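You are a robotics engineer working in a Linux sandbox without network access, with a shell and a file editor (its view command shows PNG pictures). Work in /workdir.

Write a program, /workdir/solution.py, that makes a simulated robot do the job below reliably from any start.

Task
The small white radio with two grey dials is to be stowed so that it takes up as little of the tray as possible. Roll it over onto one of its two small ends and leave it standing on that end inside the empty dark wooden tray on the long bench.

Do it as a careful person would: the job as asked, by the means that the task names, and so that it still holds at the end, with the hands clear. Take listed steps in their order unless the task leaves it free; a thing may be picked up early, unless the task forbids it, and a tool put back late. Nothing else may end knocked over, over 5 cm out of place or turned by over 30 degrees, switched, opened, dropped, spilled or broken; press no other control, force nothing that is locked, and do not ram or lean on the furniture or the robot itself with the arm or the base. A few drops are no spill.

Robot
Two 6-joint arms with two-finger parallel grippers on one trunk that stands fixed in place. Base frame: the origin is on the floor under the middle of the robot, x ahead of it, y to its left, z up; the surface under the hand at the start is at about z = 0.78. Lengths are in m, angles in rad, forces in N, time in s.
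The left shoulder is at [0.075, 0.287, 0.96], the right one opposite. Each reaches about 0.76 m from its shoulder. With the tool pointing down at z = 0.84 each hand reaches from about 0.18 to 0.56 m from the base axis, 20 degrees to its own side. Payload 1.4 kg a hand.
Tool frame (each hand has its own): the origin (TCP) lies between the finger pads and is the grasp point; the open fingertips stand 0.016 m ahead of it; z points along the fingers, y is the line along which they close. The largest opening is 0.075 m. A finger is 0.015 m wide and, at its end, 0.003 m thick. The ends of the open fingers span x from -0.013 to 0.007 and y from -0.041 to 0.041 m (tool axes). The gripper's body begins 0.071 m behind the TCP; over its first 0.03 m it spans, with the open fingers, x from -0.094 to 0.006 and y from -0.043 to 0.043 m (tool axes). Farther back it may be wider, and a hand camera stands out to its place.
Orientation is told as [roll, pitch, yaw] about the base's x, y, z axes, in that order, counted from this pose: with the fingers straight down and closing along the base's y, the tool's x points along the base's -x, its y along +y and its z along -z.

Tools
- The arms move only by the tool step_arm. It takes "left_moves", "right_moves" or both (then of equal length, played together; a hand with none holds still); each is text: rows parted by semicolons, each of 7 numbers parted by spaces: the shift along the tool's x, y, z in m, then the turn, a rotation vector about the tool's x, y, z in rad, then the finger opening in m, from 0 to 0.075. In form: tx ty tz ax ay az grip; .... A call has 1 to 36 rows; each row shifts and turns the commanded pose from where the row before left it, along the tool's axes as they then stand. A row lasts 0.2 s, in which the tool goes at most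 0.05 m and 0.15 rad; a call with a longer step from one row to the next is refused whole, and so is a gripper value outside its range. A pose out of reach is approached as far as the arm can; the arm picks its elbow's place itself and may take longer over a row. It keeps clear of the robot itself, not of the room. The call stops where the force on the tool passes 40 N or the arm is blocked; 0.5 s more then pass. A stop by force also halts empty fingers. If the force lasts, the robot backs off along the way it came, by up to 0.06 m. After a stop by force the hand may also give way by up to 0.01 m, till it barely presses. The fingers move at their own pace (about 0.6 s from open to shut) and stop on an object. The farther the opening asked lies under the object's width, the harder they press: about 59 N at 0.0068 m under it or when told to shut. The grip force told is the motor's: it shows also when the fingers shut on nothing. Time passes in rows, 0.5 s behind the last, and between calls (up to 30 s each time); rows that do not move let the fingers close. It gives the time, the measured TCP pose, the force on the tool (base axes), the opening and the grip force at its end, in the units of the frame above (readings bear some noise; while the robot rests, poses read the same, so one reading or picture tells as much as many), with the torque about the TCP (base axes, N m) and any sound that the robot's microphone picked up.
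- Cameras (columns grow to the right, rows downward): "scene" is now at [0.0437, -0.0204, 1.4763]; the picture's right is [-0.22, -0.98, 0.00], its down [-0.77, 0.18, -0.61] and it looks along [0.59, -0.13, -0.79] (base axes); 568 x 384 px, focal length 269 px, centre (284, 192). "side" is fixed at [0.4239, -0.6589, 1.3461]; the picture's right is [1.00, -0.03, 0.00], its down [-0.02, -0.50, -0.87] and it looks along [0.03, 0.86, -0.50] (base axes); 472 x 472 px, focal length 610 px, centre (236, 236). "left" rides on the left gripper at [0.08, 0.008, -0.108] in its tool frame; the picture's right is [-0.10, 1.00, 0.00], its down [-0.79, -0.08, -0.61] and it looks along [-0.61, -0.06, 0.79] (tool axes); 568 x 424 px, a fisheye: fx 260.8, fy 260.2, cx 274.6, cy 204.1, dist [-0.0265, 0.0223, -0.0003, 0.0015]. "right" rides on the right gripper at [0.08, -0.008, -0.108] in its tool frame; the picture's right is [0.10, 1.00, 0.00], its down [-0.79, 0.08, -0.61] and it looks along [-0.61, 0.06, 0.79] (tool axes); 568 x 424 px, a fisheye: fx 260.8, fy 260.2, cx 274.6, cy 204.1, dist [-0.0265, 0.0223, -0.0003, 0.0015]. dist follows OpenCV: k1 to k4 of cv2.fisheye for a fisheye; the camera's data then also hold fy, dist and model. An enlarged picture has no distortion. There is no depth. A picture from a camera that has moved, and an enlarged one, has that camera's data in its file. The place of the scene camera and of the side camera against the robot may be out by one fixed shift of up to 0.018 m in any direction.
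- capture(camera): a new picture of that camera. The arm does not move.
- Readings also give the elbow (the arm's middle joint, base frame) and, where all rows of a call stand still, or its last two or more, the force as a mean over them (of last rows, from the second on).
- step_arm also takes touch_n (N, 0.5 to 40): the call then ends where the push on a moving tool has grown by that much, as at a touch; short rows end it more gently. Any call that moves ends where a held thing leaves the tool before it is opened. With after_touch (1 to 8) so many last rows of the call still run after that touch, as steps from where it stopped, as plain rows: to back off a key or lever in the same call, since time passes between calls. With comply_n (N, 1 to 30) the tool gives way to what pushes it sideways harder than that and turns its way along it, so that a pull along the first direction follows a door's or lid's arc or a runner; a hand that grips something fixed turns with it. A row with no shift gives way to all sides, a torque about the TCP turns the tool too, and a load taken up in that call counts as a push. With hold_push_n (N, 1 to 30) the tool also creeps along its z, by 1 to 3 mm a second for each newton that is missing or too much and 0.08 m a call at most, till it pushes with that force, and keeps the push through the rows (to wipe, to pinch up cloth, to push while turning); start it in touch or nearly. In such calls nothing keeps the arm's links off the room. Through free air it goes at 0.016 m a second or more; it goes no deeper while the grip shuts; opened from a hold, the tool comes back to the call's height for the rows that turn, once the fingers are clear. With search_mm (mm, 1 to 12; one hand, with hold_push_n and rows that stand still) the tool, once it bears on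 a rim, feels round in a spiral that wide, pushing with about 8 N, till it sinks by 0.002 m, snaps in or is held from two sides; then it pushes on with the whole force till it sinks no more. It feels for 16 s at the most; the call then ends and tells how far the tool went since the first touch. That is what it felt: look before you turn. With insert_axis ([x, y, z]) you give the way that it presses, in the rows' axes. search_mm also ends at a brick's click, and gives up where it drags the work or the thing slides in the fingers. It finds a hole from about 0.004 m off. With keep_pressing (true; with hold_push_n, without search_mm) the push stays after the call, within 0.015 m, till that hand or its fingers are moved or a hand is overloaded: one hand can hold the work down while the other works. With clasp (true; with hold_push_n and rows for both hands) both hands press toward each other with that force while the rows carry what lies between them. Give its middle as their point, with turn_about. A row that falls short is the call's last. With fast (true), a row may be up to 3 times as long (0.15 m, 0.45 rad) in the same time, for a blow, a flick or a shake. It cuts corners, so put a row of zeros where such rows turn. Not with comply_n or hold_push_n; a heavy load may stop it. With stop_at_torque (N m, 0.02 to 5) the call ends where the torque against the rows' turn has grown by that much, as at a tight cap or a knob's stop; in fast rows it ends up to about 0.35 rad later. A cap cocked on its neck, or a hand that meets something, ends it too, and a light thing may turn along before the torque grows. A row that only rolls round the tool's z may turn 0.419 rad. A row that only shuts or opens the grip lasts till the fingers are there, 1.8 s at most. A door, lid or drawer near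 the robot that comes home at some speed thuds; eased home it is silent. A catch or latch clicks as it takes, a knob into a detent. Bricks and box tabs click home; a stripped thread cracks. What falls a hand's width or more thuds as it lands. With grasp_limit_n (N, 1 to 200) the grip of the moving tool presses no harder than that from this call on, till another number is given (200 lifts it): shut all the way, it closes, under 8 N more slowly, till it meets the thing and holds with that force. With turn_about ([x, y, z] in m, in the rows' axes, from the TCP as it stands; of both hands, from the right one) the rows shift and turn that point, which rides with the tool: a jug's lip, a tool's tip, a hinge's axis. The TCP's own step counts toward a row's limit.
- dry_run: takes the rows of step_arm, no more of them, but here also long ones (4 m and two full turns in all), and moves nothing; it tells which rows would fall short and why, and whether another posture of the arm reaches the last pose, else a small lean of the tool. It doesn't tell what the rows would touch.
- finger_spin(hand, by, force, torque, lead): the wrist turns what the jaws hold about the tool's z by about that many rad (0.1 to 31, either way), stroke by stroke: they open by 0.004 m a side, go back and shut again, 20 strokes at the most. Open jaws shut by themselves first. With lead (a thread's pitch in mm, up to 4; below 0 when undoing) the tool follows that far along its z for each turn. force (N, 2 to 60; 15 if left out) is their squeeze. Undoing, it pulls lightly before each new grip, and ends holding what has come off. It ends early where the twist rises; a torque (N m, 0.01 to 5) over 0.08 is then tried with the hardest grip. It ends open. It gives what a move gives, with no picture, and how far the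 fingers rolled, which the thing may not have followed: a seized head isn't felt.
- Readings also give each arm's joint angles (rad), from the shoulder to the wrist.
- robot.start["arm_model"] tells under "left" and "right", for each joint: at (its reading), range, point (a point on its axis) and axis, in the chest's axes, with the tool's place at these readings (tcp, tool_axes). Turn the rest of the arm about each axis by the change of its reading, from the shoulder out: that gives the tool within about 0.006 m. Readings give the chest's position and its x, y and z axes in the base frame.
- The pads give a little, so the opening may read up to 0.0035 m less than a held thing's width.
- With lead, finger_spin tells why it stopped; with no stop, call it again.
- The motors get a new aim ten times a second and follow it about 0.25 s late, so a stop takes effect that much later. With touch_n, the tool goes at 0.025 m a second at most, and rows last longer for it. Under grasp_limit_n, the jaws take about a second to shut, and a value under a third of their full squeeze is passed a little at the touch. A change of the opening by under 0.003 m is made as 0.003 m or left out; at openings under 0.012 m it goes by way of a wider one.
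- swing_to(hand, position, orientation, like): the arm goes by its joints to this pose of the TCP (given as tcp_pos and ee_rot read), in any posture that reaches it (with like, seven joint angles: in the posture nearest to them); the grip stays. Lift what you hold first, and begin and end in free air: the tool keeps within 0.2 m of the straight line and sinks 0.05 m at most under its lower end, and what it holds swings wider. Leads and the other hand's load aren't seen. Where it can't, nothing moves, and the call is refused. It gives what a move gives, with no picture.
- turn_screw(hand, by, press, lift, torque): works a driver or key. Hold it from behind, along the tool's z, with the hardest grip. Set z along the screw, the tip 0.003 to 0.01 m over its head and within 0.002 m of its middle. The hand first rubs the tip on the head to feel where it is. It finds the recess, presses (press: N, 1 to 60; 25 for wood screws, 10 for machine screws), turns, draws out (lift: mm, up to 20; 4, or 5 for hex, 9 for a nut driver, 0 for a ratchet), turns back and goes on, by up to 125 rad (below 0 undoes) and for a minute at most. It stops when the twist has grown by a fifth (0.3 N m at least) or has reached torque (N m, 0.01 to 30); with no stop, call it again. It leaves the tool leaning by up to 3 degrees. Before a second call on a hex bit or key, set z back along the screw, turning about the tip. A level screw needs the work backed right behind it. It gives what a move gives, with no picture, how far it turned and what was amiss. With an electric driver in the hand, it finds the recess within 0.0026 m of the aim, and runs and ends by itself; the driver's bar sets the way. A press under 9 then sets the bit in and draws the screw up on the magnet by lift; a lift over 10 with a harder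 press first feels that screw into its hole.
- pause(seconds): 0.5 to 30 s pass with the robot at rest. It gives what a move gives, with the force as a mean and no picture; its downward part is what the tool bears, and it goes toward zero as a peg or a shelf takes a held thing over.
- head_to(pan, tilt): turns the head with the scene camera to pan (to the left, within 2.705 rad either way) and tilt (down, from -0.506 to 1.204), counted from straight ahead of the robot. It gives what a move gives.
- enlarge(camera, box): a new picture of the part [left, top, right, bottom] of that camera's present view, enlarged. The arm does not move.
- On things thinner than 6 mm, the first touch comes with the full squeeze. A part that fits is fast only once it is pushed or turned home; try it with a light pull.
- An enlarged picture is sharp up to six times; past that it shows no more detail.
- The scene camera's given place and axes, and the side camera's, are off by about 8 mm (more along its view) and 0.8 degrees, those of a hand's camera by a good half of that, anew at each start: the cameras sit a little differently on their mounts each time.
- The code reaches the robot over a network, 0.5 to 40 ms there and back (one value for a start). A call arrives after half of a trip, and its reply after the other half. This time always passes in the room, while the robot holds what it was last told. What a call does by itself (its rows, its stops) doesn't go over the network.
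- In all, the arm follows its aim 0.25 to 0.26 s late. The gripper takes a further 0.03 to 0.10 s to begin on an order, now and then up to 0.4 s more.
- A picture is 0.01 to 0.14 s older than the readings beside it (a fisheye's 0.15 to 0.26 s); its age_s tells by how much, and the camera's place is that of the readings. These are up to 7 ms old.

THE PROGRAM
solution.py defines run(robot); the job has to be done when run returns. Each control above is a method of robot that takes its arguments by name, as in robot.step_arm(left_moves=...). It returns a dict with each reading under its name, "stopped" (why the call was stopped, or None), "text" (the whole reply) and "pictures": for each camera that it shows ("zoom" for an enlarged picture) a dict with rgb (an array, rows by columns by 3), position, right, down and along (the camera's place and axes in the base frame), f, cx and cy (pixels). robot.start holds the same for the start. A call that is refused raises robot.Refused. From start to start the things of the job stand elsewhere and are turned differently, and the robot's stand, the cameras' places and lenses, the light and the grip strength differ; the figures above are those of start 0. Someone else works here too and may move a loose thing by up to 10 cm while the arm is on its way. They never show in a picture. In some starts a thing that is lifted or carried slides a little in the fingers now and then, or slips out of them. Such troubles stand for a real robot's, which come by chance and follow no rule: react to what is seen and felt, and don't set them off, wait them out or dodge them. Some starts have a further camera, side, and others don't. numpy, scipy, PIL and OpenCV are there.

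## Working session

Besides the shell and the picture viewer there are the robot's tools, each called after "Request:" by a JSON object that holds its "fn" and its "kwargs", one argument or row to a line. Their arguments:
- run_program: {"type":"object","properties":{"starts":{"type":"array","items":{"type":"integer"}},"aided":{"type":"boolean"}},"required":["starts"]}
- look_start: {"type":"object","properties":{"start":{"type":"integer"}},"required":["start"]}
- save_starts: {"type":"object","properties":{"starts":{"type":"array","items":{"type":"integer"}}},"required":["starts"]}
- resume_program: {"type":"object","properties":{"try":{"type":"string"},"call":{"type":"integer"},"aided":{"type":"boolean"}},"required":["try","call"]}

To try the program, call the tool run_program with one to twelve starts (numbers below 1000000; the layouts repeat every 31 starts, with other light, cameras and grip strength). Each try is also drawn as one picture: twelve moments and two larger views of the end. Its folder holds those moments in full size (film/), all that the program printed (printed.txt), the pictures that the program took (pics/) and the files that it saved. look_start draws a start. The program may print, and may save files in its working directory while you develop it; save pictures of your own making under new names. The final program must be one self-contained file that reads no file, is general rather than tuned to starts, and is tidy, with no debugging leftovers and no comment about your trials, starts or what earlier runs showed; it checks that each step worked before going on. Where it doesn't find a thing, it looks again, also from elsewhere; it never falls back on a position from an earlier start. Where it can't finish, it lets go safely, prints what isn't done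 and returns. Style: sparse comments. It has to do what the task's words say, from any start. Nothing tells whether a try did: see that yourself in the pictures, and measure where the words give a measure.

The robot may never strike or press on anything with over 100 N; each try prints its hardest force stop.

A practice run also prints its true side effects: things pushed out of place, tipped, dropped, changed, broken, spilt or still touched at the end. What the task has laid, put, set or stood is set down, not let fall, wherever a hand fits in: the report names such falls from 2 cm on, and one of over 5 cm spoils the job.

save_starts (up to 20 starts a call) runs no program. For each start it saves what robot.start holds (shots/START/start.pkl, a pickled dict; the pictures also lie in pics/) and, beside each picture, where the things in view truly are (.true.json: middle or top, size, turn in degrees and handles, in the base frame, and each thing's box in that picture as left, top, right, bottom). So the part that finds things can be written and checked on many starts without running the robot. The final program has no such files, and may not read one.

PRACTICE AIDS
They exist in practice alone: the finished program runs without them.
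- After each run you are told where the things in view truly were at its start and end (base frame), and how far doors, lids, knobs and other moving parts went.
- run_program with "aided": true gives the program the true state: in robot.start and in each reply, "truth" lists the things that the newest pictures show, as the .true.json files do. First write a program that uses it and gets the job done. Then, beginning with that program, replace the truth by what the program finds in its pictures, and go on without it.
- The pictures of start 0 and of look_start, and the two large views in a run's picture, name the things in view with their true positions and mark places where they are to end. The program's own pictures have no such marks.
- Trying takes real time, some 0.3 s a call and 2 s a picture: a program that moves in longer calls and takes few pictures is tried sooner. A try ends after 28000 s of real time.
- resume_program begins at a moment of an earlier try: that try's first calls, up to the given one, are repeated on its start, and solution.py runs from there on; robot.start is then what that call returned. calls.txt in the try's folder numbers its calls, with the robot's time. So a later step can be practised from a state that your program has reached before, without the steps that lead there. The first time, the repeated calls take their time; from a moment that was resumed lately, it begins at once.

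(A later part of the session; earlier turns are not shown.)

```bash
cd /workdir; for f in $(ls src/*.py | head -4); do echo "=== $f"; cat $f; done
```

```text
=== src/a_base.py
"""Roll the white radio onto one of its small ends and stand it inside the wooden tray."""
import itertools
from collections import namedtuple

import cv2
import numpy as np
from scipy import ndimage
from scipy.spatial.transform import Rotation

BENCH = 0.78
UP = np.array([0.0, 0.0, 1.0])

# Rounded boxes. The radio's x runs along it, its y across its faces, its z toward the dials.
Shape = namedtuple("Shape", "half radius")
RADIO = Shape(np.array([0.075, 0.030, 0.035]), 0.018)
TRAY = Shape(np.array([0.125, 0.135, 0.0275]), 0.004)
DIAL_TOPS = np.array([[-0.033, -0.003, 0.052], [0.033, -0.003, 0.052]])
DIAL_RADIUS = 0.011
RADIO_WEIGHT = 5.0
TRAY_WALL = 0.010
TRAY_FLOOR = 0.004
WOOD = np.array([168.0, 125.0, 77.0])

OPEN = 0.075
FINGERTIP = 0.016
TOOL_DOWN = np.diag([-1.0, 1.0, -1.0])
WRIST_IN_TOOL = np.array([-0.044, 0.0, -0.1663])


class Setback(Exception):
    """A step did not work out."""


# ---------------------------------------------------------------- poses

def pose(rotation=None, position=(0, 0, 0)):
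    result = np.eye(4)
    if rotation is not None:
        result[:3, :3] = rotation
    result[:3, 3] = position
    return result


def turn(vector):
    return Rotation.from_rotvec(vector).as_matrix()


def turn_between(a, b):
    """The smallest rotation that takes direction a to direction b."""
    axis = np.cross(a, b)
    length = np.linalg.norm(axis)
    return turn(axis / max(length, 1e-9) * np.arctan2(length, a @ b))


def shifted(poses, offset):
    result = np.array(poses)
    result[..., :3, 3] += offset
    return result


def transform(poses, points):
    return points @ np.swapaxes(poses[..., :3, :3], -1, -2) + poses[..., None, :3, 3]


def local(frame, points):
    return (points - frame[:3, 3]) @ frame[:3, :3]


def difference(a, b):
    """Shift and rotation vector that lead from pose a to pose b, in a's axes."""
    step = np.linalg.inv(a) @ b
    return step[:3, 3], Rotation.from_matrix(step[:3, :3]).as_rotvec()


def gap(a, b):
    return tuple(np.linalg.norm(part) for part in difference(a, b))


def angle(a, b):
    return np.arctan2(np.linalg.norm(np.cross(a, b)), a @ b)


def unit(vectors):
    return vectors / np.maximum(np.linalg.norm(vectors, axis=-1, keepdims=True), 1e-12)


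def lattice(extent, pitch, heights=(0.0,)):
    line = np.arange(-extent, extent + pitch / 2, pitch)
    return np.array(list(itertools.product(line, line, heights)))


def box_distance(points, half, radius=0.0):
    excess = np.abs(points) - (half - radius)
    outside = np.linalg.norm(np.maximum(excess, 0), axis=-1)
    return outside + np.minimum(excess.max(axis=-1), 0) - radius

=== src/b_kin.py

# ---------------------------------------------------------------- arm

class Kinematics:
    """Closed-form kinematics of one arm; joint vectors leave out the robot's fixed third entry."""
    MOVING = [0, 1, 3, 4, 5, 6]
    STIFFNESS = np.array([80.0, 80.0, 80.0, 10.0, 10.0, 10.0])
    UPRIGHT = np.array([0, 0, 1, 1, 1, 0]) * np.pi / 2

    def __init__(self, model, chest):
        self.axes = unit(np.array(model["axis"])[self.MOVING])
        self.points = np.array(model["point"])[self.MOVING] + chest
        self.at = np.array(model["at"])[self.MOVING]
        self.limits = np.array(model["range"])[self.MOVING]
        self.tool = pose(Rotation.from_matrix(np.array(model["tool_axes"]).T).as_matrix(),
                         np.array(model["tcp"]) + chest)
        moves = self._moves(self.UPRIGHT)
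        points = np.array([transform(m, p[None])[0] for m, p in zip(moves, self.points)])
        axes = np.array([m[:3, :3] @ a for m, a in zip(moves, self.axes)])
        wrist = transform(moves[-1] @ self.tool, WRIST_IN_TOOL[None])[0]
        self.signs = np.sign([axes[0, 2], axes[4, 0], -axes[5, 2]])
        self.base = np.append(points[0, :2], points[1, 2])
        self.shoulder = points[1, 0] - points[0, 0]
        self.upper = points[2, 2] - points[1, 2]
        forearm = points[3] - points[2]
        self.fore, self.crook = np.hypot(forearm[0], forearm[2]), np.arctan2(forearm[2], forearm[0])
        self.drop = points[3, 2] - wrist[2]

    def _moves(self, joints):
        moves, total = [], np.eye(4)
        for axis, point, change in zip(self.axes, self.points, np.clip(joints, *self.limits.T) - self.at):
            rotation = turn(axis * change)
            total = total @ pose(rotation, point - rotation @ point)
            moves.append(total)
        return moves

    def forward(self, joints):
        return self._moves(joints)[-1] @ self.tool

    def inverse(self, tools):
        """Joint angles for tool poses, their margin to the limits (rad), and the wrist motors' places."""
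        x, z = tools[..., :3, 0], tools[..., :3, 2]
        wrist = transform(tools, WRIST_IN_TOOL[None])[..., 0, :]
        radial = unit((wrist - self.base) * [1, 1, 0])
        pitch = np.arctan2(-(z * radial).sum(-1), -z[..., 2])
        sideways = np.arcsin(np.clip((z * np.cross(UP, radial)).sum(-1), -1, 1))
        cos, sin = np.cos(pitch)[..., None], np.sin(pitch)[..., None]
        ahead = cos * radial - sin * UP
        roll = np.arctan2(-(x * np.cross(z, ahead)).sum(-1), -(x * ahead).sum(-1))
        knuckle = wrist + self.drop * (sin * radial + cos * UP)
        out = ((knuckle - self.base) * radial).sum(-1) - self.shoulder
        height = knuckle[..., 2] - self.base[2]
        cos_bend = (out ** 2 + height ** 2 - self.upper ** 2 - self.fore ** 2) / (2 * self.upper * self.fore)
        bend = np.arccos(np.clip(cos_bend, -1, 1))
        lean = np.arctan2(out, height) - np.arctan2(self.fore * np.sin(bend), self.upper + self.fore * np.cos(bend))
        elbow = bend + self.crook
        joints = np.stack([self.signs[0] * np.arctan2(radial[..., 1], radial[..., 0]), lean, elbow,
                           pitch - lean - elbow + np.pi, self.signs[1] * sideways + np.pi / 2,
                           self.signs[2] * roll], axis=-1)
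        margin = np.minimum(joints - self.limits[:, 0], self.limits[:, 1] - joints).min(-1)
        margin = np.minimum(margin, 4 * (0.95 - cos_bend))
        return joints, margin, np.stack([knuckle, wrist + 0.065 * ahead], axis=-2)

    def sag(self, joints, load):
        """How far each joint gives way under a weight (N) in the fingers."""
        moves = self._moves(joints)
        held = (moves[-1] @ self.tool @ [0, 0, 0.015, 1])[:3]
        levers = [m[:3, :3] @ axis @ np.cross(UP, held - transform(m, point[None])[0])
                  for m, axis, point in zip(moves, self.axes, self.points)]
        return load * np.array(levers) / self.STIFFNESS

    def eased(self, tools, margin=0.12):
        """The tool poses, each tipped outward about its TCP as far as it takes to be well within reach."""
        tips = np.arange(0, 0.5, 0.02).reshape(-1, *[1] * (tools.ndim - 2))
        spins = tips[..., None] * np.cross(unit((tools[..., :3, 3] - self.base) * [1, 1, 0]), UP)
        options = np.array([tools] * len(tips))
        options[..., :3, :3] = turn(spins.reshape(-1, 3)).reshape(*spins.shape, 3) @ tools[..., :3, :3]
        best = np.argmax(np.minimum(self.inverse(options)[1], margin) - 0.4 * tips, axis=0)
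        return np.take_along_axis(options, best[None, ..., None, None], axis=0)[0]

    def heading(self, tool):
        return self.signs[0] * self.inverse(tool)[0][0]

    def retracted(self, heading):
        """A pose close to the shoulder, high above everything on the bench."""
        rotation = turn(heading * UP)
        return pose(rotation @ TOOL_DOWN, rotation @ [0.24, 0, 1.01] + self.base * [1, 1, 0])

    def path(self, *waypoints):
        """Tool poses that lead through the waypoints, evenly spaced in the joints."""
        joints = self.inverse(np.array(waypoints))[0]
        poses = []
        for a, b in zip(joints, joints[1:]):
            probe = [self.forward(q) for q in np.linspace(a, b, 5)]
            steps = np.array([gap(p, q) for p, q in zip(probe, probe[1:])]) / [0.032, 0.11]
            count = max(1, int(np.ceil(max(4 * steps.max(), np.abs(b - a).max() / 0.1))))
            poses += [self.forward(q) for q in np.linspace(a, b, count + 1)[1:]]
        return np.array(poses)
=== src/c_plan.py


# ---------------------------------------------------------------- planning

def hand_spheres():
    """Spheres (x, y, z, radius) in the tool frame that cover the open hand and its camera."""
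    edges = [((0.004, 0.040, 0.014, 0.003), (0.0, 0.053, -0.060, 0.010)),
             ((-0.008, 0.040, 0.014, 0.003), (-0.084, 0.052, -0.058, 0.009))]
    finger = [tuple(sphere) for tip, root in edges for sphere in np.linspace(tip, root, 6)]
    finger.append((-0.045, 0.054, -0.058, 0.010))
    body = [(x, y, -0.086, 0.015) for x in (-0.007, -0.032, -0.057, -0.082) for y in (0.0, 0.03)]
    rest = [(-0.044, 0, -0.125, 0.033), (-0.044, 0, -0.17, 0.035), (0.088, 0, -0.118, 0.026),
            (0.055, 0, -0.122, 0.012), (0.02, 0, -0.125, 0.012)]
    mirrored = [(x, -y, z, r) for x, y, z, r in finger + body if y]
    return np.array(finger + body + rest + mirrored)


HAND = hand_spheres()
FINGERS = np.abs(HAND[:, 1]) > 0.035
CAMERA = np.array([[0.08, 0.0, -0.108]])
RADIO_CORNERS = np.array(list(itertools.product((-1, 1), repeat=3))) * RADIO.half
RADIO_EXTENT = np.vstack([RADIO_CORNERS, *(DIAL_TOPS + [0, side * DIAL_RADIUS, 0] for side in (-1, 1))])
RADIO_BELTS = np.vstack([RADIO_CORNERS * [length, 1, 1] for length in (0.2, 0.6)] + [RADIO_EXTENT])
MOUNT = (np.array([0.0, 0.0, 0.45]), np.array([0.15, 0.45, 0.45]))
RIM = BENCH + 2 * TRAY.half[2]
CARRY_HEIGHT = RIM + 0.045
HOVER = 0.03
STANDOFF = 0.085
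STEPS_BACK = (0.02, 0.04, 0.06, STANDOFF)
AMPLE = 0.3

# `grip` is the tool's pose in the radio's frame, `goal` the pose in which the radio is to be left.
Plan = namedtuple("Plan", "side grip goal ease score")


def dial_distance(points):
    """Distance of points, given in the radio's frame, from the nearer dial."""
    radial = np.hypot(np.abs(points[..., 0]) - DIAL_TOPS[1, 0], points[..., 1] - DIAL_TOPS[1, 1]) - DIAL_RADIUS
    axial = np.abs(points[..., 2] - DIAL_TOPS[1, 2] + 0.01) - 0.01
    return np.hypot(np.maximum(radial, 0), np.maximum(axial, 0)) + np.minimum(np.maximum(radial, axial), 0)


def radio_distance(points, rounding=0.0):
    return np.minimum(box_distance(points, RADIO.half, rounding), dial_distance(points))


def inside_tray(tray, points):
    """How far points lie inside the tray's walls, seen from above."""
    return -box_distance(local(tray, points)[..., :2], TRAY.half[:2] - TRAY_WALL)


def wall_distance(tray, points):
    above = local(tray, points)[..., 2] - TRAY.half[2]
    beside = np.abs(inside_tray(tray, points) + TRAY_WALL / 2) - TRAY_WALL / 2
    return np.hypot(np.maximum(above, 0), np.maximum(beside, 0)) + np.minimum(np.maximum(above, beside), 0)


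def underside(radios):
    return transform(radios, RADIO_EXTENT)[..., 2].min(-1)


def top_axis(radio):
    """Index and sign of the radio's own axis that points up."""
    index = int(np.argmax(np.abs(radio[2, :3])))
    return index, np.sign(radio[2, index])


def levelled(thing):
    index, sign = top_axis(thing)
    return pose(turn_between(sign * thing[:3, index], UP) @ thing[:3, :3], thing[:3, 3])


def backed_off(tools, distance=STANDOFF):
    return shifted(tools, -distance * tools[..., :3, 2])


def raised(arm, tools, grip):
    """The tool poses, moved up as far as it takes for the hand and the radio in it to pass over the tray."""
    for _ in range(2):
        hand = (transform(tools, HAND[:, :3])[..., 2] - HAND[:, 3]).min(-1)
        lowest = np.minimum(underside(tools @ np.linalg.inv(grip)), hand)
        tools = arm.eased(shifted(tools, np.maximum(CARRY_HEIGHT - lowest, 0)[..., None] * UP))
    return tools


def straddles(grips):
    """Whether the open hand, at these poses in the radio's frame, touches neither body nor dials."""
    spheres = transform(grips, HAND[:, :3])
    body, dials = box_distance(spheres, RADIO.half) - HAND[:, 3], dial_distance(spheres) - HAND[:, 3]
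    return np.all((body > np.where(FINGERS, 0.001, 0.012)) & (dials > np.where(FINGERS, 0.004, 0.014)), axis=-1)


def squared(grip):
    """The grip once the shut fingers have brought the radio into line between them."""
    closing = np.round(grip[:3, 1])
    return pose(turn_between(grip[:3, 1], closing) @ grip[:3, :3], grip[:3, 3] * (1 - np.abs(closing)))


class Room:
    """Tray and radio on the bench. `clutter` tells for points how likely something else stands there."""

    def __init__(self, tray, radio, clutter):
        self.tray, self.radio, self.clutter = tray, radio, clutter

    def floor(self, points):
        return BENCH + TRAY_FLOOR * (inside_tray(self.tray, points) > 0)

    def distance(self, points):
        return np.min([wall_distance(self.tray, points), box_distance(points - MOUNT[0], MOUNT[1]),
                       points[..., 2] - self.floor(points)], axis=0)

    def ease(self, arm, tools):
        """1 where the arm has ample room in its joints and around the hand, 0 or less where it has none."""
        _, margin, motors = arm.inverse(tools)
        hand = (self.distance(transform(tools, HAND[:, :3])) - HAND[:, 3]).min(-1)
        clearance = np.minimum(hand, self.distance(motors).min(-1) - 0.045)
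        return np.minimum(np.minimum(margin / 0.2, (clearance - 0.005) / 0.02), 1)

    def clearance(self, arm, tools):
        """The distance of the empty hand and the wrist from the radio and everything else."""
        points = np.concatenate([transform(tools, HAND[:, :3]), arm.inverse(tools)[2]], axis=-2)
        distance = np.minimum(self.distance(points), radio_distance(local(self.radio, points)))
        return (distance - [*HAND[:, 3], 0.045, 0.045]).min(-1)

    def route(self, arm, start, end):
        """A path for the empty hand, bent up and toward the shoulder to keep well off radio and tray."""
        path = arm.path(start, end)
        along = np.arange(1, len(path) + 1)[:, None] / len(path)
        arch = np.minimum(1, 3 * np.minimum(along, 1 - along))
        inward = unit((arm.base - path[:, :3, 3]) * [1, 1, 0])

        def bent(size):
            return arm.eased(shifted(path, arch * (size[0] * UP + size[1] * inward)), margin=0.0)

        def cost(size):
            tools = bent(size)
            closeness = np.maximum(0.07 - self.clearance(arm, tools), 0) / 0.02
            return np.sum(closeness ** 2 + (np.minimum(arm.inverse(tools)[1], 0) / 0.05) ** 2) + sum(size)

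        return arm.path(start, *bent(min(itertools.product((0, 0.03, 0.06, 0.09), repeat=2), key=cost))[::-3][::-1])

    def way_over(self, arm, start, end, grip):
        """A path over the tray's rim for the loaded hand, to above its end. It rolls only as far as it must."""
        radio = np.linalg.inv(grip)
        turning = np.concatenate([start[None], arm.path(start, raised(arm, end, grip))])
        centres = (turning @ radio)[:, :3, 3] - arm.base
        headings = np.arctan2(centres[:, 1], centres[:, 0])
< truncated lines 345-413 >
...p, slant):
    """The goals, tipped onto an edge so that the hand comes in more steeply."""
    tipped = goals @ pose(turn(slant * unit(np.cross(goals[0, 2, :3], grip[:3, 2]))))
    return shifted(tipped, (underside(goals) - underside(tipped))[:, None] * UP)


def grasp_rating(arm, room, radios, grip):
    """The ease of gripping radios so, and a merit for a free view and for keeping away from clutter."""
    grasps = radios @ grip
    tools = arm.eased(np.array([backed_off(grasps, step) for step in (0, *STEPS_BACK)]))
    tipped = np.linalg.norm(tools[0] - grasps, axis=(-2, -1)) / np.sqrt(2)
    ease = np.minimum(room.ease(arm, tools).min(0), 1 - tipped / 0.3)
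    sight = np.linspace(transform(grasps, CAMERA)[..., 0, :], radios[..., :3, 3], 20)
    blocked = wall_distance(room.tray, sight).min(0) < 0.005
    crowded = room.clutter(transform(grasps, HAND[:, :3])).mean(-1)
    return ease * straddles(np.linalg.inv(radios) @ tools[:3]).all(0), -0.3 * blocked - crowded


def way_out(grip, up):
    """Poses in the radio's frame that draw the open hand off it, and upward where body and dials leave room."""
    for slope in (0.8, 0.4, 0.0):
        way = np.array([shifted(backed_off(grip, step), slope * step * up) for step in STEPS_BACK])
        if straddles(way).all():
            break
    return way


def place_ease(arm, room, goals, grip):
    """The ease of setting the radio down at these goals and of leaving it there."""
    up = goals[..., 2, :3].reshape(-1, 3)[0]
    tools = [grip, shifted(grip, HOVER * up), *way_out(grip, up)]
    return room.ease(arm, np.array([goals @ tool for tool in tools])).min(0)


def best_goal(side, arm, room, grip, goals, merits, cap=1.0):
    """The plan with the goal that suits this grip best, or None. Ease counts up to `cap`."""
    reachable = arm.inverse(goals @ grip)[1] > 0
    if not reachable.any():
        return None
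    goals, merits = goals[reachable], merits[reachable]
    eases = place_ease(arm, room, goals, grip)
    scores = np.minimum(eases, cap) + 0.2 * eases + merits
    best = np.argmax(np.where(eases > 0, scores, -np.inf))
    return Plan(side, grip, goals[best], min(eases[best], cap), scores[best]) if eases[best] > 0 else None


def plans(arms, room, goals_for, shallow=0.0):
    """For each grip and arm that can take the radio, the best of the goals for the end that is gripped."""
    for grip, end, grip_merit in grips(room.radio, shallow):
        for side, arm in arms.items():
            ease, merit = grasp_rating(arm, room, room.radio, grip)
            plan = ease > 0 and best_goal(side, arm, room, grip, *goals_for[end], cap=ease)
            if plan:
                camera_on_top = (plan.goal @ grip)[2, 0] > 0
                yield plan._replace(score=plan.score + 0.2 * ease + merit + grip_merit + 0.4 * camera_on_top)


def handy_places(arms, room, standing):
    """Free places on the bench, rated by how easily the radio could be stood in the tray from there."""
    lying = levelled(room.radio)
    spots = lattice(0.28, 0.04) + [0.45, 0.0, BENCH + lying[2, 3] - underside(lying)]
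    turns = [turn(yaw * UP) @ lying[:3, :3] for yaw in np.radians(np.arange(0, 360, 20))]
    places = np.array([pose(rotation, spot) for spot in spots if 0.3 < spot[0] < 0.6 for rotation in turns])
    around = transform(places, np.vstack([RADIO_CORNERS * 1.2, RADIO_CORNERS * [0.4, 1.4, 1.4]]))
    around[..., 2] = BENCH
    places = places[(inside_tray(room.tray, around).max(-1) < -0.04) & (room.clutter(around).max(-1) < 0.5)]
    merits = np.full(len(places), -np.inf)
    for grip, end, grip_merit in grips(lying):
        for side, arm in arms.items():
            reachable = arm.inverse(places @ grip)[1] > 0.15
            finish = reachable.any() and end * grip[0, 0] > 0 and best_goal(side, arm, room, grip, *standing[end])
            if finish:
                ease, merit = grasp_rating(arm, room, places[reachable], grip)
                merit += np.where(np.minimum(ease, finish.ease) > AMPLE, np.minimum(ease, finish.ease), -np.inf)
                merits[reachable] = np.maximum(merits[reachable], merit + grip_merit)
    merits -= 2 * np.linalg.norm(places[:, :3, 3] - lying[:3, 3], axis=1)
    return places[np.isfinite(merits)], merits[np.isfinite(merits)]


def choose_plan(arms, room, failed_grasps):
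    """Straight into the tray where that is easy, else first to a handier place on the bench."""
    def merit(plan):
        repeats = sum(np.all(np.less(gap(room.radio @ plan.grip, grasp), (0.025, 0.2))) for grasp in failed_grasps)
        return plan.ease > AMPLE, plan.score - 0.1 * repeats ** 2

    standing = {end: standing_goals(room, end) for end in (-1, 1)}
    options = list(plans(arms, room, standing))
    if not any(plan.ease > AMPLE for plan in options):
        handy = handy_places(arms, room, standing)
        for shallow in (0.0, 0.012):
            options += plans(arms, room, {-1: handy, 1: handy}, shallow)
    if not options:
        raise Setback("neither hand can get a grip on the radio where it lies")
    return max(options, key=merit)
=== src/d1_cam.py


# ---------------------------------------------------------------- seeing

def ramp(values, low, high):
    return np.clip((values - low) / (high - low), 0, 1)


def materials(rgb):
    """How much each pixel looks like each material; the bench's wood sets white balance and exposure."""
    logs = np.log(rgb + 3)
    red, green, blue = logs.transpose(2, 0, 1)
    bench = (red - blue > 0.6) & (red - green < 0.46 * (red - blue)) & (green > np.log(60))
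    usual = np.log(WOOD)
    red, green, blue = (logs - (np.median(logs[bench], axis=0) - usual if bench.sum() > 500 else 0)).transpose(2, 0, 1)
    warmth, light = red - blue, green - usual[1]
    redness = (red - green) / np.maximum(warmth, 0.2)
    neutral = ramp(warmth, 0.55, 0.35)
    pale = neutral * ramp(light, -0.7, -0.3)
    tray = ramp(warmth, 0.15, 0.35) * ramp(redness, 0.44, 0.52) * ramp(light, -0.2, -0.5) * ramp(light, -2.6, -2.1)
    return {"light": light, "neutral": neutral, "pale": pale, "white": neutral * ramp(light, -0.1, 0.25),
            "wood": (1 - neutral) * ramp(redness, 0.54, 0.46), "tray": tray,
            "finger": ramp(light, -0.2, -0.6) * ramp(red - green, 0.3, 0.15)}


class View:
    """A picture with its camera. Each cover gives the distance of points from a thing that hides others."""

    def __init__(self, picture, *covers, correction=(0, 0, 0)):
        axes = np.column_stack([picture["right"], picture["down"], picture["along"]])
        self.correction = correction
        self.pose = pose(Rotation.from_matrix(axes).as_matrix(), np.add(picture["position"], correction))
        self.eye = self.pose[:3, 3]
        self.focal = np.array([picture["f"], picture.get("fy", picture["f"])])
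        self.centre = np.array([picture["cx"], picture["cy"]]) - 0.5
        self.fisheye = picture["dist"] if picture.get("model") == "fisheye" else None
        self.rgb = cv2.GaussianBlur(picture["rgb"].astype(np.float32), (0, 0), 0.8)
        self.size = np.array(self.rgb.shape[1::-1])
        self.maps = materials(self.rgb)
        self.covers = list(covers)

    def project(self, points):
        rays = local(self.pose, points)
        across = np.maximum(np.linalg.norm(rays[..., :2], axis=-1, keepdims=True), 1e-9)
        theta = np.minimum(np.arctan2(across, rays[..., 2:]), 1.5)
        if self.fisheye is None:
            spread = np.tan(theta)
        else:
            spread = theta * np.polyval([*self.fisheye[::-1], 1], theta ** 2)
        return self.centre + self.focal * rays[..., :2] / across * spread

    def in_frame(self, pixels):
        return ((pixels > 2) & (pixels < self.size - 3)).all(-1)

    def in_sight(self, points, *covers):
        rays = points[:, None] + np.arange(0.004, 0.36, 0.005)[:, None] * unit(self.eye - points)[:, None]
        before_eye = (self.eye - rays) @ self.pose[:3, 2] < 0
        seen = self.in_frame(self.project(points))
        for distance in (*self.covers, *covers):
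            seen &= ~((distance(rays) < -0.001) & before_eye).any(-1)
        return seen

    def sample(self, image, pixels):
        flat = pixels.reshape(-1, 2).T[::-1]
        return ndimage.map_coordinates(image, flat, order=1).reshape(pixels.shape[:-1])

    def likeness(self, material, points):
        return self.sample(self.maps[material], self.project(points))


def radio_cover(radio, margin=0.0):
    return lambda points: radio_distance(local(radio, points), RADIO.radius) - margin


def tray_cover(tray, margin=0.003):
    return lambda points: wall_distance(tray, points) - margin


def rounded_box(shape):
    grid = np.array([p for p in itertools.product(range(6), repeat=3) if sum(p) == 5], float)
    octant = shape.half - shape.radius + shape.radius * unit(np.sin(grid * np.pi / 10))
    return np.vstack([octant * signs for signs in itertools.product((-1, 1), repeat=3)])


def dial(top):
    angles = np.linspace(0, 2 * np.pi, 24, endpoint=False)
    ring = top + DIAL_RADIUS * np.column_stack([np.cos(angles), np.sin(angles), 0 * angles])
    return np.vstack([ring, ring - (top[2] - RADIO.half[2]) * UP])


# A model is a list of convex parts; `brightness` tells if a part is lighter or darker than what is around it.
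Part = namedtuple("Part", "points material brightness samples")
RADIO_MODEL = [Part(rounded_box(RADIO), "pale", 1, 100), *(Part(dial(top), "neutral", -1, 24) for top in DIAL_TOPS)]
FINGER_WEDGE = np.array([[-3, 37.5, 16], [-3, 40.5, 16], [-18, 37.5, 1], [0, 47, -12]]) / 1000
FINGER_MODEL = [Part(FINGER_WEDGE * [1, side, 1], "finger", -1, 60) for side in (-1, 1)]
TRAY_MODEL = [Part(rounded_box(TRAY), "tray", 0, 160)]

# Per part, `seen` is the share of its outline that is in sight and `found` the share that lies on an edge.
Sighting = namedtuple("Sighting", "pose seen found")


def outline(part, thing, eye):
    """Points on a part's outline as seen from the eye, and the outward normals there (base frame)."""
    points = transform(thing, part.points)
    rays = points - eye
    sight = unit(unit(rays).mean(0))
    flat = rays @ turn_between(UP, sight)
    hull = cv2.convexHull((flat[:, :2] / np.maximum(flat[:, 2:], 1e-3)).astype(np.float32), returnPoints=False)
    loop = points[np.append(hull, hull[0])]
    lengths = np.cumsum([0, *np.linalg.norm(np.diff(unit(loop - eye), axis=0), axis=1)])
    places = (np.arange(part.samples) + 0.5) / part.samples * lengths[-1]
    rim = np.column_stack([np.interp(places, lengths, column) for column in loop.T])
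    segment = np.searchsorted(lengths, places)
    normals = unit(np.cross(loop[segment] - loop[segment - 1], rim - eye))
    return rim, normals * np.sign(((rim - points.mean(0)) * normals).sum(-1))[:, None]


def search(view, model, poses, offsets, band):
    """Each pose, shifted to where the main part's outline matches best, with its score; the best first."""
    part = model[0]._replace(samples=48)
    found = []
    for thing in poses:
        rim, normals = outline(part, thing, view.eye)
        inner = view.likeness(part.material, rim - band * normals + offsets[:, None])
        outer = view.likeness(part.material, rim + band * normals + offsets[:, None])
        core = view.likeness(part.material, (rim[::3] + rim.mean(0)) / 2 + offsets[:, None])
        scores = (inner * (1 - 0.7 * outer)).mean(-1) * (0.7 + 0.3 * core.mean(-1))
        found.append((scores.max(), shifted(thing, offsets[np.argmax(scores)])))
    return sorted(found, key=lambda match: -match[0])


def edges(view, part, rim, normals, reach):
    """Look along each normal for the part's edge. Gives direction, distance (px), strength and px per m."""
    pixels = view.project(rim)
    stretch = (view.project(rim + 0.001 * normals) - pixels) / 0.001
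    directions, scale = unit(stretch), np.median(np.linalg.norm(stretch, axis=-1))
    span = int(max(3, reach * scale))
    steps = np.arange(-span - 4, span + 5)
    lines = pixels[:, None] + steps[:, None] * directions[:, None]

    def either_side(material):
        values = ndimage.uniform_filter1d(view.sample(view.maps[material], lines), 3, axis=1)
        return values[:, 1:-7], values[:, 7:-1]

    inner_light, outer_light = either_side("light")
    inside, outside = either_side(part.material)
    contrast = ramp(part.brightness * (inner_light - outer_light), 0.1, 0.35)
    outside = np.maximum(1 - outside, contrast)
    colours = np.stack([view.sample(channel, lines) for channel in view.rgb.transpose(2, 0, 1)], axis=-1)
    slope = np.linalg.norm(np.gradient(colours, axis=1), axis=-1)
    before, middle, after = slope[:, 3:-5], slope[:, 4:-4], slope[:, 5:-3]
    peaks = (middle >= before) & (middle > after)
    strength = inside * outside * peaks * middle / (middle + 3) * view.in_frame(lines[:, 4:-4])
    best = np.arange(len(rim)), np.argmax(strength * (1 - 0.4 * (steps[4:-4] / span) ** 2), axis=1)
    fraction = 0.5 * (after - before)[best] / np.maximum((2 * middle - before - after)[best], 1e-6)
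    distance = steps[4:-4][best[1]] + np.clip(fraction, -0.5, 0.5)
    return directions, distance, ramp(strength[best], 0.1, 0.5), scale


def fit(view, model, guess, spread, start=None, reach=0.012):
    """Fit a pose to the edges in a view. `spread` says how far it may shift and turn along its own axes."""
    thing = guess if start is None else start
    prior = np.diag(1 / np.array(spread) ** 2)
    nudges = np.array([pose(turn(n[3:]), n[:3]) for n in np.eye(6) * 1e-4])
    for reach in np.geomspace(reach, 0.002, 8):
        own = [radio_cover(thing)] if model is RADIO_MODEL else []
        seen, found, terms = np.zeros(len(model)), np.zeros(len(model)), []
        for index, part in enumerate(model):
            rim, normals = outline(part, thing, view.eye)
            visible = view.in_sight(rim, *own)
            if visible.sum() < 4:
                continue
            rim, normals = rim[visible], normals[visible]
            directions, distance, strength, scale = edges(view, part, rim, normals, reach)
            moved = view.project(transform(thing @ nudges, local(thing, rim))) - view.project(rim)
            terms.append(((moved * directions).sum(-1).T / 1e-4, distance, strength,
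                          np.full(len(rim), max(1.0, 0.3 * reach * scale))))
            seen[index] = visible.mean()
            found[index] = np.sum(strength * (np.abs(distance) < max(1.5, 0.0012 * scale))) / part.samples
        if not terms:
            break
        rows, misses, weights, tolerances = map(np.concatenate, zip(*terms))
        away, step = np.concatenate(difference(guess, thing)), np.zeros(6)
        for _ in range(5):
            trust = weights / (1 + ((misses - rows @ step) / tolerances) ** 2) / (2 * tolerances) ** 2
            step = np.linalg.solve(rows.T * trust @ rows + prior, rows.T * trust @ misses - prior @ away)
        thing = thing @ pose(turn(step[3:]), step[:3])
    return Sighting(thing, seen, found)
```

```bash
cd /workdir; sed -n 145,225p src/c_plan.py
```

```text
        turning = np.concatenate([start[None], arm.path(start, raised(arm, end, grip))])
        centres = (turning @ radio)[:, :3, 3] - arm.base
        headings = np.arctan2(centres[:, 1], centres[:, 0])
        turning[:, :3, :3] = turn(np.outer(headings[-1] - headings, UP)) @ turning[:, :3, :3]
        turning = raised(arm, shifted(turning, (end @ radio - turning @ radio)[:, :3, 3]), grip)
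        first = max(np.flatnonzero(self.ease(arm, turning[:-1]) < AMPLE) + 1, default=0)
        return raised(arm, arm.path(start, turning[first]), grip)

    def way_round(self, arm, start, end, grip):
        """A path that rolls the radio about its middle, down at the end's height as far as the walls allow."""
        radio = np.linalg.inv(grip)
        tools = np.concatenate([start[None], arm.path(start, end)])
        radios = tools @ radio
        offsets = np.linspace(radios[0, :3, 3], radios[-1, :3, 3], len(tools)) - radios[:, :3, 3]
        offsets[:, 2] = underside(radios[-1]) - underside(radios)
        lifts = np.arange(0, 0.1, 0.005)
        options = arm.eased(np.array([shifted(tools, offsets + lift * UP) for lift in lifts]), margin=0.04)
        walls = wall_distance(self.tray, transform(options @ radio, RADIO_BELTS)).min(-1) - 0.028
        hands = self.distance(transform(options, HAND[:, :3])) - HAND[:, 3] - 0.02
        motors = self.distance(arm.inverse(options)[2]) - 0.06
        room = np.minimum(walls, np.concatenate([hands, motors], axis=-1).min(-1))
        needed = (lifts[:, None] * (room < min(room[0, -1], 0) - 0.001)).max(0)
        needed[0] = -offsets[0, 2]
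        steps = np.arange(len(tools))
        heights = np.maximum((needed - 0.012 * np.abs(steps[:, None] - steps)).max(1), 0)
        tools = arm.eased(shifted(tools, offsets + heights[:, None] * UP), margin=0.04)
        return arm.path(start, *tools[2:-1:2], end)


def hooking(grasp, radio, side):
    """Poses that lead the fingers past sides with little room to spare.

    The hand is canted, lays the lower finger against its side of the radio and then straightens as it goes in."""
    index, sign = top_axis(radio)
    up, across = sign * radio[:3, index], side * grasp[:3, 1]
    tips = backed_off(grasp, -FINGERTIP)
    steepness = -grasp[:3, 2] @ up
    tips = backed_off(tips, (RADIO.half[index] + 0.002 - (tips - radio)[:3, 3] @ up) / steepness)
    canted = pose(turn(0.25 * np.cross(up, across)) @ tips[:3, :3], tips[:3, 3])
    return backed_off(np.array([shifted(canted, 0.009 * across + 0.025 * up), shifted(canted, 0.009 * across),
                                shifted(canted, -0.007 * across),
                                shifted(backed_off(tips, -0.012 / steepness), -0.006 * across)]), FINGERTIP)


def grips(radio, shallow=0.0):
    """Tool poses in the radio's frame that keep off the dials, each with the end to go on top and a merit."""
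    index, sign = top_axis(radio)
    axes = np.eye(3)
    closing = axes[2] if index == 1 else axes[1]
    if index == 0:
        sides = [(sign, face * axes[2], np.radians(np.arange(20, 91, 10))) for face in (-1, 1)]
    else:
        sides = [(end, sign * axes[index], np.radians(np.arange(0, 76, 5))) for end in (-1, 1)]
    for end, near, leans in sides:
        for lean, flip, offset in itertools.product(leans, (-1, 1), (0.0, 0.01, 0.02, 0.03, 0.04)):
            z = -np.cos(lean) * near - np.sin(lean) * end * axes[0]
            y = flip * closing
            grip = pose(np.column_stack([np.cross(y, z), y, z]), end * offset * axes[0] + (0.004 + shallow) * near)
            if straddles(np.array([backed_off(grip, distance) for distance in (0, 0.02, 0.04)])).all():
                yield grip, end, -4 * offset - 150 * offset ** 2 - 30 * shallow


def standing_goals(room, end):
    """Poses of the radio on its end inside the tray, with a merit for lying near the middle."""
    upright = turn_between(np.array([end, 0.0, 0.0]), UP)
    offsets = lattice(0.05, 0.025, [TRAY_FLOOR + RADIO.half[0] - TRAY.half[2]])
    turns = [turn(yaw * UP) @ upright for yaw in np.radians(np.arange(0, 360, 10))]
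    goals = [pose(rotation, place) for place in transform(room.tray, offsets) for rotation in turns]
    return np.array(goals), np.repeat(-4 * np.linalg.norm(offsets[:, :2], axis=1), len(turns))


def slanted(goals, grip, slant):
    """The goals, tipped onto an edge so that the hand comes in more steeply."""
    tipped = goals @ pose(turn(slant * unit(np.cross(goals[0, 2, :3], grip[:3, 2]))))
    return shifted(tipped, (underside(goals) - underside(tipped))[:, None] * UP)


def grasp_rating(arm, room, radios, grip):
    """The ease of gripping radios so, and a merit for a free view and for keeping away from clutter."""
    grasps = radios @ grip
    tools = arm.eased(np.array([backed_off(grasps, step) for step in (0, *STEPS_BACK)]))
```

```bash
cd /workdir; for f in src/d2_find.py src/e_motion.py src/f_survey.py; do echo "=== $f"; cat $f; done
```

```text
=== src/d2_find.py


def seeds(view, material, height, size, count):
    """Places over the bench where a patch of that size stands out in that material."""
    grid = np.stack(np.meshgrid(np.arange(0.18, 0.9, 0.01), np.arange(-0.7, 0.7, 0.01), height), axis=-1)[:, :, 0]
    amount = view.likeness(material, grid)
    contrast = ndimage.gaussian_filter(amount, size * 25) - ndimage.gaussian_filter(amount, size * 75)
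    peaks = (contrast == ndimage.maximum_filter(contrast, 7)) & (contrast > 0.1)
    return grid[peaks][np.argsort(-contrast[peaks])[:count]]


def spun(thing, step, full_turn=180):
    return [pose(turn(yaw * UP) @ thing[:3, :3], thing[:3, 3]) for yaw in np.radians(np.arange(0, full_turn, step))]


def resting_spread(thing, shift, tilt, yaw):
    return [shift] * 3 + [yaw if axis == top_axis(thing)[0] else tilt for axis in range(3)]


def tray_candidates(view):
    places = seeds(view, "tray", BENCH + TRAY.half[2], 0.25, 4)
    poses = [thing for place in places for thing in spun(pose(None, place), 7.5)]
    return search(view, TRAY_MODEL, poses, lattice(0.08, 0.01), 0.012)


def refine_tray(view, guess):
    """The best fit near the guess, trying both ways round for the long side."""
    fits = []
    for yaw in (0, np.pi / 2):
        thing = search(view, TRAY_MODEL, [guess @ pose(turn(yaw * UP))], lattice(0.02, 0.005), 0.008)[0][1]
        fits.append(fit(view, TRAY_MODEL, thing, resting_spread(thing, 0.02, 0.012, 0.1), reach=0.016))
    return max(fits, key=lambda sighting: sighting.found[0])


def bench_poses(view, place, up, step, full_turn=180):
    """The radio with its own direction `up` on top, at each heading, in line with that place and on the bench."""
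    thing = pose(turn_between(up, UP))
    ray = (view.eye - place) / (view.eye - place)[2]
    return spun(shifted(thing, place + (BENCH - underside(thing) - place[2]) * ray), step, full_turn)


def radio_candidates(view):
    """The best match for each white patch of about the radio's size."""
    matches = []
    for place in seeds(view, "white", BENCH + 0.05, 0.08, 8):
        poses = [thing for up in np.eye(3) for thing in bench_poses(view, place, up, 15)]
        matches.append(search(view, RADIO_MODEL, poses, lattice(0.048, 0.008), 0.007)[0])
    return sorted(matches, key=lambda match: -match[0])


def conviction(sighting):
    """How well body and dials bear a sighting out."""
    dials = np.sum(sighting.found[1:] - 0.4 * sighting.seen[1:])
    return sighting.found[0] / max(sighting.seen[0], 0.7) + 0.25 * dials


def with_dials(view, body, spread, reach):
    """The best fit of the whole radio, over the four ways in which it fills that body."""
    flips = (np.eye(3), *(turn(np.pi * axis) for axis in np.eye(3)))
    return max((fit(view, RADIO_MODEL, body @ pose(flip), spread, reach=reach) for flip in flips), key=conviction)


def flat_radio(view, place):
    """The best fit near that place for a radio that rests on an end, on a face or upright."""
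    fits = []
    for up in np.eye(3):
        body = search(view, RADIO_MODEL, bench_poses(view, place, up, 7.5), lattice(0.048, 0.006), 0.005)[0][1]
        spread = resting_spread(body, 0.02, 0.015, 0.15)
        fits.append(with_dials(view, levelled(fit(view, RADIO_MODEL[:1], body, spread).pose), spread, 0.004))
    return max(fits, key=conviction)


def leaning_radio(view, place):
    """The best fit near that place for a radio at any slant."""
    ups = [np.array([np.sin(pitch), np.cos(pitch) * np.sin(roll), np.cos(pitch) * np.cos(roll)])
           for pitch in np.radians(np.arange(0, 76, 15)) for roll in np.radians(np.arange(-60, 91, 30))]
    matches = [match for up in ups for match in
               search(view, RADIO_MODEL, bench_poses(view, place, up, 15, 360), lattice(0.024, 0.008), 0.006)[:2]]
    spread = [0.012] * 3 + [0.3] * 3
    bodies = [fit(view, RADIO_MODEL[:1], body, spread).pose for _, body in sorted(matches, key=lambda m: -m[0])[:12]]
    return max((with_dials(view, body, spread, 0.008) for body in bodies), key=conviction)


def radio_near(view, radio, expected, tolerance):
    """The best fit for a radio that should appear within the tolerance of the expected pose."""
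    offsets = lattice(tolerance, tolerance / 7, np.linspace(-0.5, 0.5, 5) * tolerance)
    match = search(view, RADIO_MODEL, [expected], offsets, 0.005)[0][1]
    starts = [expected, *(shifted(match, offset) for offset in lattice(0.012, 0.012))]
    doubt = 0.035 if gap(levelled(radio), radio)[1] < 0.01 else 0.1
    return max((fit(view, RADIO_MODEL, radio, [0.02] * 3 + [doubt] * 3, start) for start in starts), key=conviction)


def hand_distance(points, width):
    """Roughly the distance of points, given in the tool frame, from the fingers and the gripper's body."""
    x, y, depth = points[..., 0], np.abs(points[..., 1]) - width / 2, 0.017 - points[..., 2]
    fingers = np.max([-y, y - 0.005 - 0.36 * depth, x - 0.009, -x - 0.014 - depth, -depth, depth - 0.09], axis=0)
    plate = np.max([0.083 - depth, depth - 0.105, x - 0.006, -x - 0.1, np.abs(points[..., 1]) - 0.046], axis=0)
    wrist = np.maximum(0.083 - depth, np.hypot(x + 0.04, points[..., 1]) - 0.042)
    return np.min([fingers, plate, wrist], axis=0)
=== src/e_motion.py


# ---------------------------------------------------------------- moving

ASIDE = 0.55


def straight(start, end, stride=0.02, swing=0.08):
    shift, spin = difference(start, end)
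    count = max(1, int(np.ceil(max(np.linalg.norm(shift) / stride, np.linalg.norm(spin) / swing))))
    return np.array([start @ pose(turn(spin * t), shift * t) for t in np.arange(1, count + 1) / count])


class Hand:
    """One arm. `tool` is the pose read, `target` the pose wanted, `aim` the pose commanded to get it."""

    def __init__(self, robot, side):
        self.robot, self.side = robot, side
        self.arm = Kinematics(robot.start["arm_model"][side], np.array(robot.start["chest position"]))
        self.opening = OPEN
        self.load = 0.0
        self.trim = np.zeros(6)
        self.read(robot.start)
        self.aim = self.target = self.tool
        self.aim_known = True
        # The camera sits a little to one side on its mount; the fingers in its picture show by how much.
        view = View(robot.start["pictures"][side])
        fingers = fit(view, FINGER_MODEL, self.tool, [0.005] * 3 + [1e-4] * 3, reach=0.015)
        self.camera_slip = local(self.tool, fingers.pose[:3, 3])[1] * (fingers.found.min() > 0.25)

    def read(self, reply):
        rotation = Rotation.from_euler("xyz", reply[self.side + "_ee_rot"]).as_matrix() @ TOOL_DOWN
        self.tool = pose(rotation, reply[self.side + "_tcp_pos"])
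        self.width = reply[self.side + "_gripper_width"]

    @property
    def holding(self):
        return self.opening < OPEN and self.width > 2 * RADIO.half[1] - 0.012

    def move(self, path, load=None, trim=None):
        """Run through the poses, while the allowances for load and friction pass over to the given ones."""
        joints, margins, _ = self.arm.inverse(path)
        if margins.min() < -0.3:
            raise Setback(f"the {self.side} arm cannot reach that far")
        if len(joints) > 3:
            padded = np.vstack([[self.arm.inverse(self.target)[0]] * 2, joints, [joints[-1]] * 2])
            joints = (padded[:-2] + padded[1:-1] + padded[2:]) / 3
        loads = np.linspace(self.load, self.load if load is None else load, len(joints) + 1)[1:]
        trims = np.linspace(self.trim, np.zeros(6) if trim is None else trim, len(joints) + 1)[1:]
        aims = []
        for q, weight, extra in zip(joints, loads, trims):
            aim = self.arm.forward(q - self.arm.sag(q, weight) + extra)
            aims.extend(straight(aims[-1] if aims else self.aim, aim, 0.048, 0.145))
        self.target, self.load, self.trim = self.arm.forward(joints[-1]), loads[-1], trims[-1]
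        for first in range(0, len(aims), 36):
            self._send(aims[first:first + 36])

    def _send(self, aims):
        rows = [np.concatenate([*difference(a, b), [self.opening]]) for a, b in zip([self.aim, *aims], aims)]
        text = ";".join(" ".join(f"{value:.6f}" for value in row) for row in rows)
        reply = self.robot.step_arm(**{self.side + "_moves": text})
        self.read(reply)
        self.aim = aims[-1]
        if reply["stopped"]:
            self.load, self.trim = self.load * self.holding, np.zeros(6)
            joints = self.arm.inverse(self.tool)[0]
            self.target, self.aim = self.tool, self.arm.forward(joints - self.arm.sag(joints, self.load))
            self.aim_known = False
            raise Setback(f"the {self.side} arm stopped: {reply['stopped']}")

    def go(self, target, stride=0.02, **allowances):
        self.move(straight(self.target, target, stride), **allowances)

    def go_toward(self, target, stride=0.02):
        """Go as much of the way as the arm can reach."""
        path = self.arm.eased(straight(self.target, target, stride), margin=0.0)
        path = path[np.cumprod(self.arm.inverse(path)[1] > -0.1, dtype=bool)]
        if len(path):
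            self.move(path)

    def rest(self):
        """Let the soft arm come to rest after a long move."""
        self.read(self.robot.pause(seconds=1.5))

    def settle(self, tries=2):
        """Take out what friction leaves between the reading and the target."""
        for _ in range(tries):
            distance, twist = gap(self.tool, self.target)
            if distance < 0.003 and twist < 0.02:
                break
            error = self.arm.inverse(self.target)[0] - self.arm.inverse(self.tool)[0]
            self.move(self.target[None], trim=np.clip(self.trim + 0.8 * error, -0.04, 0.04))

    def fingers(self, opening):
        self.opening = opening
        self._send([self.aim] * 3)

    def reach_out(self, room, target):
        drawn_in = self.arm.retracted(self.arm.heading(target))
        self.move(np.concatenate([self.arm.path(self.target, drawn_in), room.route(self.arm, drawn_in, target)]))
        self.rest()

    def park(self, room=None, turned_out=ASIDE):
        """Draw the hand in, then swing it to the side, out of the scene camera's way."""
        heading = np.copysign(turned_out, self.arm.base[1])
        drawn_in, aside = self.arm.retracted(self.arm.heading(self.target)), self.arm.retracted(heading)
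        if gap(self.target, aside)[0] > 0.02:
            inward = room.route(self.arm, self.target, drawn_in) if room else self.arm.path(self.target, drawn_in)
            self.move(np.concatenate([inward, self.arm.path(drawn_in, aside)]))
        if not self.aim_known:
            self.read(self.robot.swing_to(hand=self.side, position=aside[:3, 3].tolist(),
                                          orientation=[0, 0, heading]))
            self.aim, self.aim_known = aside, True

    def look(self, *covers):
        """The hand camera's view, in which the fingers and the given things hide what is behind them."""
        tool, width = self.tool, self.width
        picture = self.robot.capture(camera=self.side)["pictures"][self.side]
        return View(picture, lambda points: hand_distance(local(tool, points), width), *covers,
                    correction=-self.camera_slip * tool[:3, 1])
=== src/f_survey.py


# ---------------------------------------------------------------- surveying

HEAD_POSES = [(0.0, 0.98), (-0.5, 0.9), (0.5, 0.9), (0.0, 1.2), (0.0, 0.7)]


def enlarged(robot, camera, view, centre, size):
    half = view.focal[0] * size / np.linalg.norm(centre - view.eye) * np.array([1.4, 1.0])
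    half = np.minimum(half, view.size / 2 - 1)
    middle = np.clip(view.project(centre), half, view.size - half)
    box = [int(value) for value in (*(middle - half), *(middle + half))]
    return View(robot.enlarge(camera=camera, box=box)["pictures"]["zoom"], *view.covers, correction=view.correction)


def find_tray(view, enough=0.6):
    fits = [refine_tray(view, guess) for _, guess in tray_candidates(view)[:3]]
    best = max(fits, key=lambda sighting: sighting.found[0], default=None)
    return best.pose if best and best.found[0] > enough else None


def find_radio(robot, camera, view):
    """The first sure sighting among the white patches, or else the best of the fair ones."""
    fits = []
    for _, guess in radio_candidates(view)[:3]:
        close_up = enlarged(robot, camera, view, guess[:3, 3], 0.14)
        for finder, handicap in ((flat_radio, 0.0), (leaning_radio, 0.1)):
            sighting = finder(close_up, guess[:3, 3])
            fits.append((conviction(sighting) - handicap, sighting.pose))
            if fits[-1][0] > 0.95:
                return sighting.pose
    score, radio = max(fits, key=lambda entry: entry[0], default=(0, None))
    return radio if score > 0.72 else None


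def on_bench(tray):
    return levelled(pose(tray[:3, :3], [*tray[:2, 3], BENCH + TRAY.half[2]]))


def clutter_map(view, tray, radio):
    """A function that tells for low points whether something other than tray or radio lies under them."""
    bare = view.maps["wood"].copy()
    for model, thing in ((TRAY_MODEL, tray), (RADIO_MODEL, radio)):
        for part in model:
            rim, normals = outline(part, thing, view.eye)
            cv2.fillConvexPoly(bare, view.project(rim + 0.015 * normals).astype(np.int32), 1.0)
    bare = cv2.blur(bare, (5, 5))

    def clutter(points):
        feet = points * [1, 1, 0] + BENCH * UP
        return (1 - view.sample(bare, view.project(feet))) * ramp(points[..., 2] - BENCH, 0.1, 0.05)

    return clutter


def viewpoints(robot, hands):
    """Camera names and pictures: from the head, then with the arms farther aside, then from the hands."""
    for turned_out in (ASIDE, 1.0):
        for hand in hands.values():
            hand.park(turned_out=turned_out)
        for pan, tilt in HEAD_POSES:
            robot.head_to(pan=pan, tilt=tilt)
            yield "scene", robot.capture(camera="scene")["pictures"]["scene"]
    for hand in hands.values():
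        hand.park(turned_out=0.0)
        yield hand.side, robot.capture(camera=hand.side)["pictures"][hand.side]
        hand.park()


def survey(robot, hands):
    """Find tray and radio, from one viewpoint after another."""
    tray, correction = None, np.zeros(3)
    for camera, picture in viewpoints(robot, hands):
        seen = find_tray(View(picture))
        if seen is not None:
            # The tray stands on the bench, which shows by how much the camera's height is out.
            tray = on_bench(seen)
            correction = (tray - seen)[:3, 3]
        if tray is None:
            continue
        view = View(picture, tray_cover(tray), correction=correction)
        radio = find_radio(robot, camera, view)
        if radio is None:
            continue
        room = Room(tray, radio, clutter_map(view, tray, radio))
        resting = levelled(radio)
        drop = underside(resting) - room.floor(resting[:3, 3])
        if abs(drop) < 0.02 and gap(resting, radio)[1] < 0.08:
            room.radio = shifted(resting, -drop * UP)
        return room
    raise Setback("the tray is not to be seen" if tray is None else "the radio is not to be seen")


def stands_in(tray, radio, slant=0.0):
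    """Whether the radio is upright on one end, on the tray's floor and within its walls."""
    relative = np.linalg.inv(tray) @ radio
    return (abs(relative[2, 0]) > np.cos(slant + 0.1)
            and abs(underside(relative) + TRAY.half[2] - TRAY_FLOOR) < 0.005
            and inside_tray(tray, transform(radio, RADIO_CORNERS)).min() > -0.008)
```

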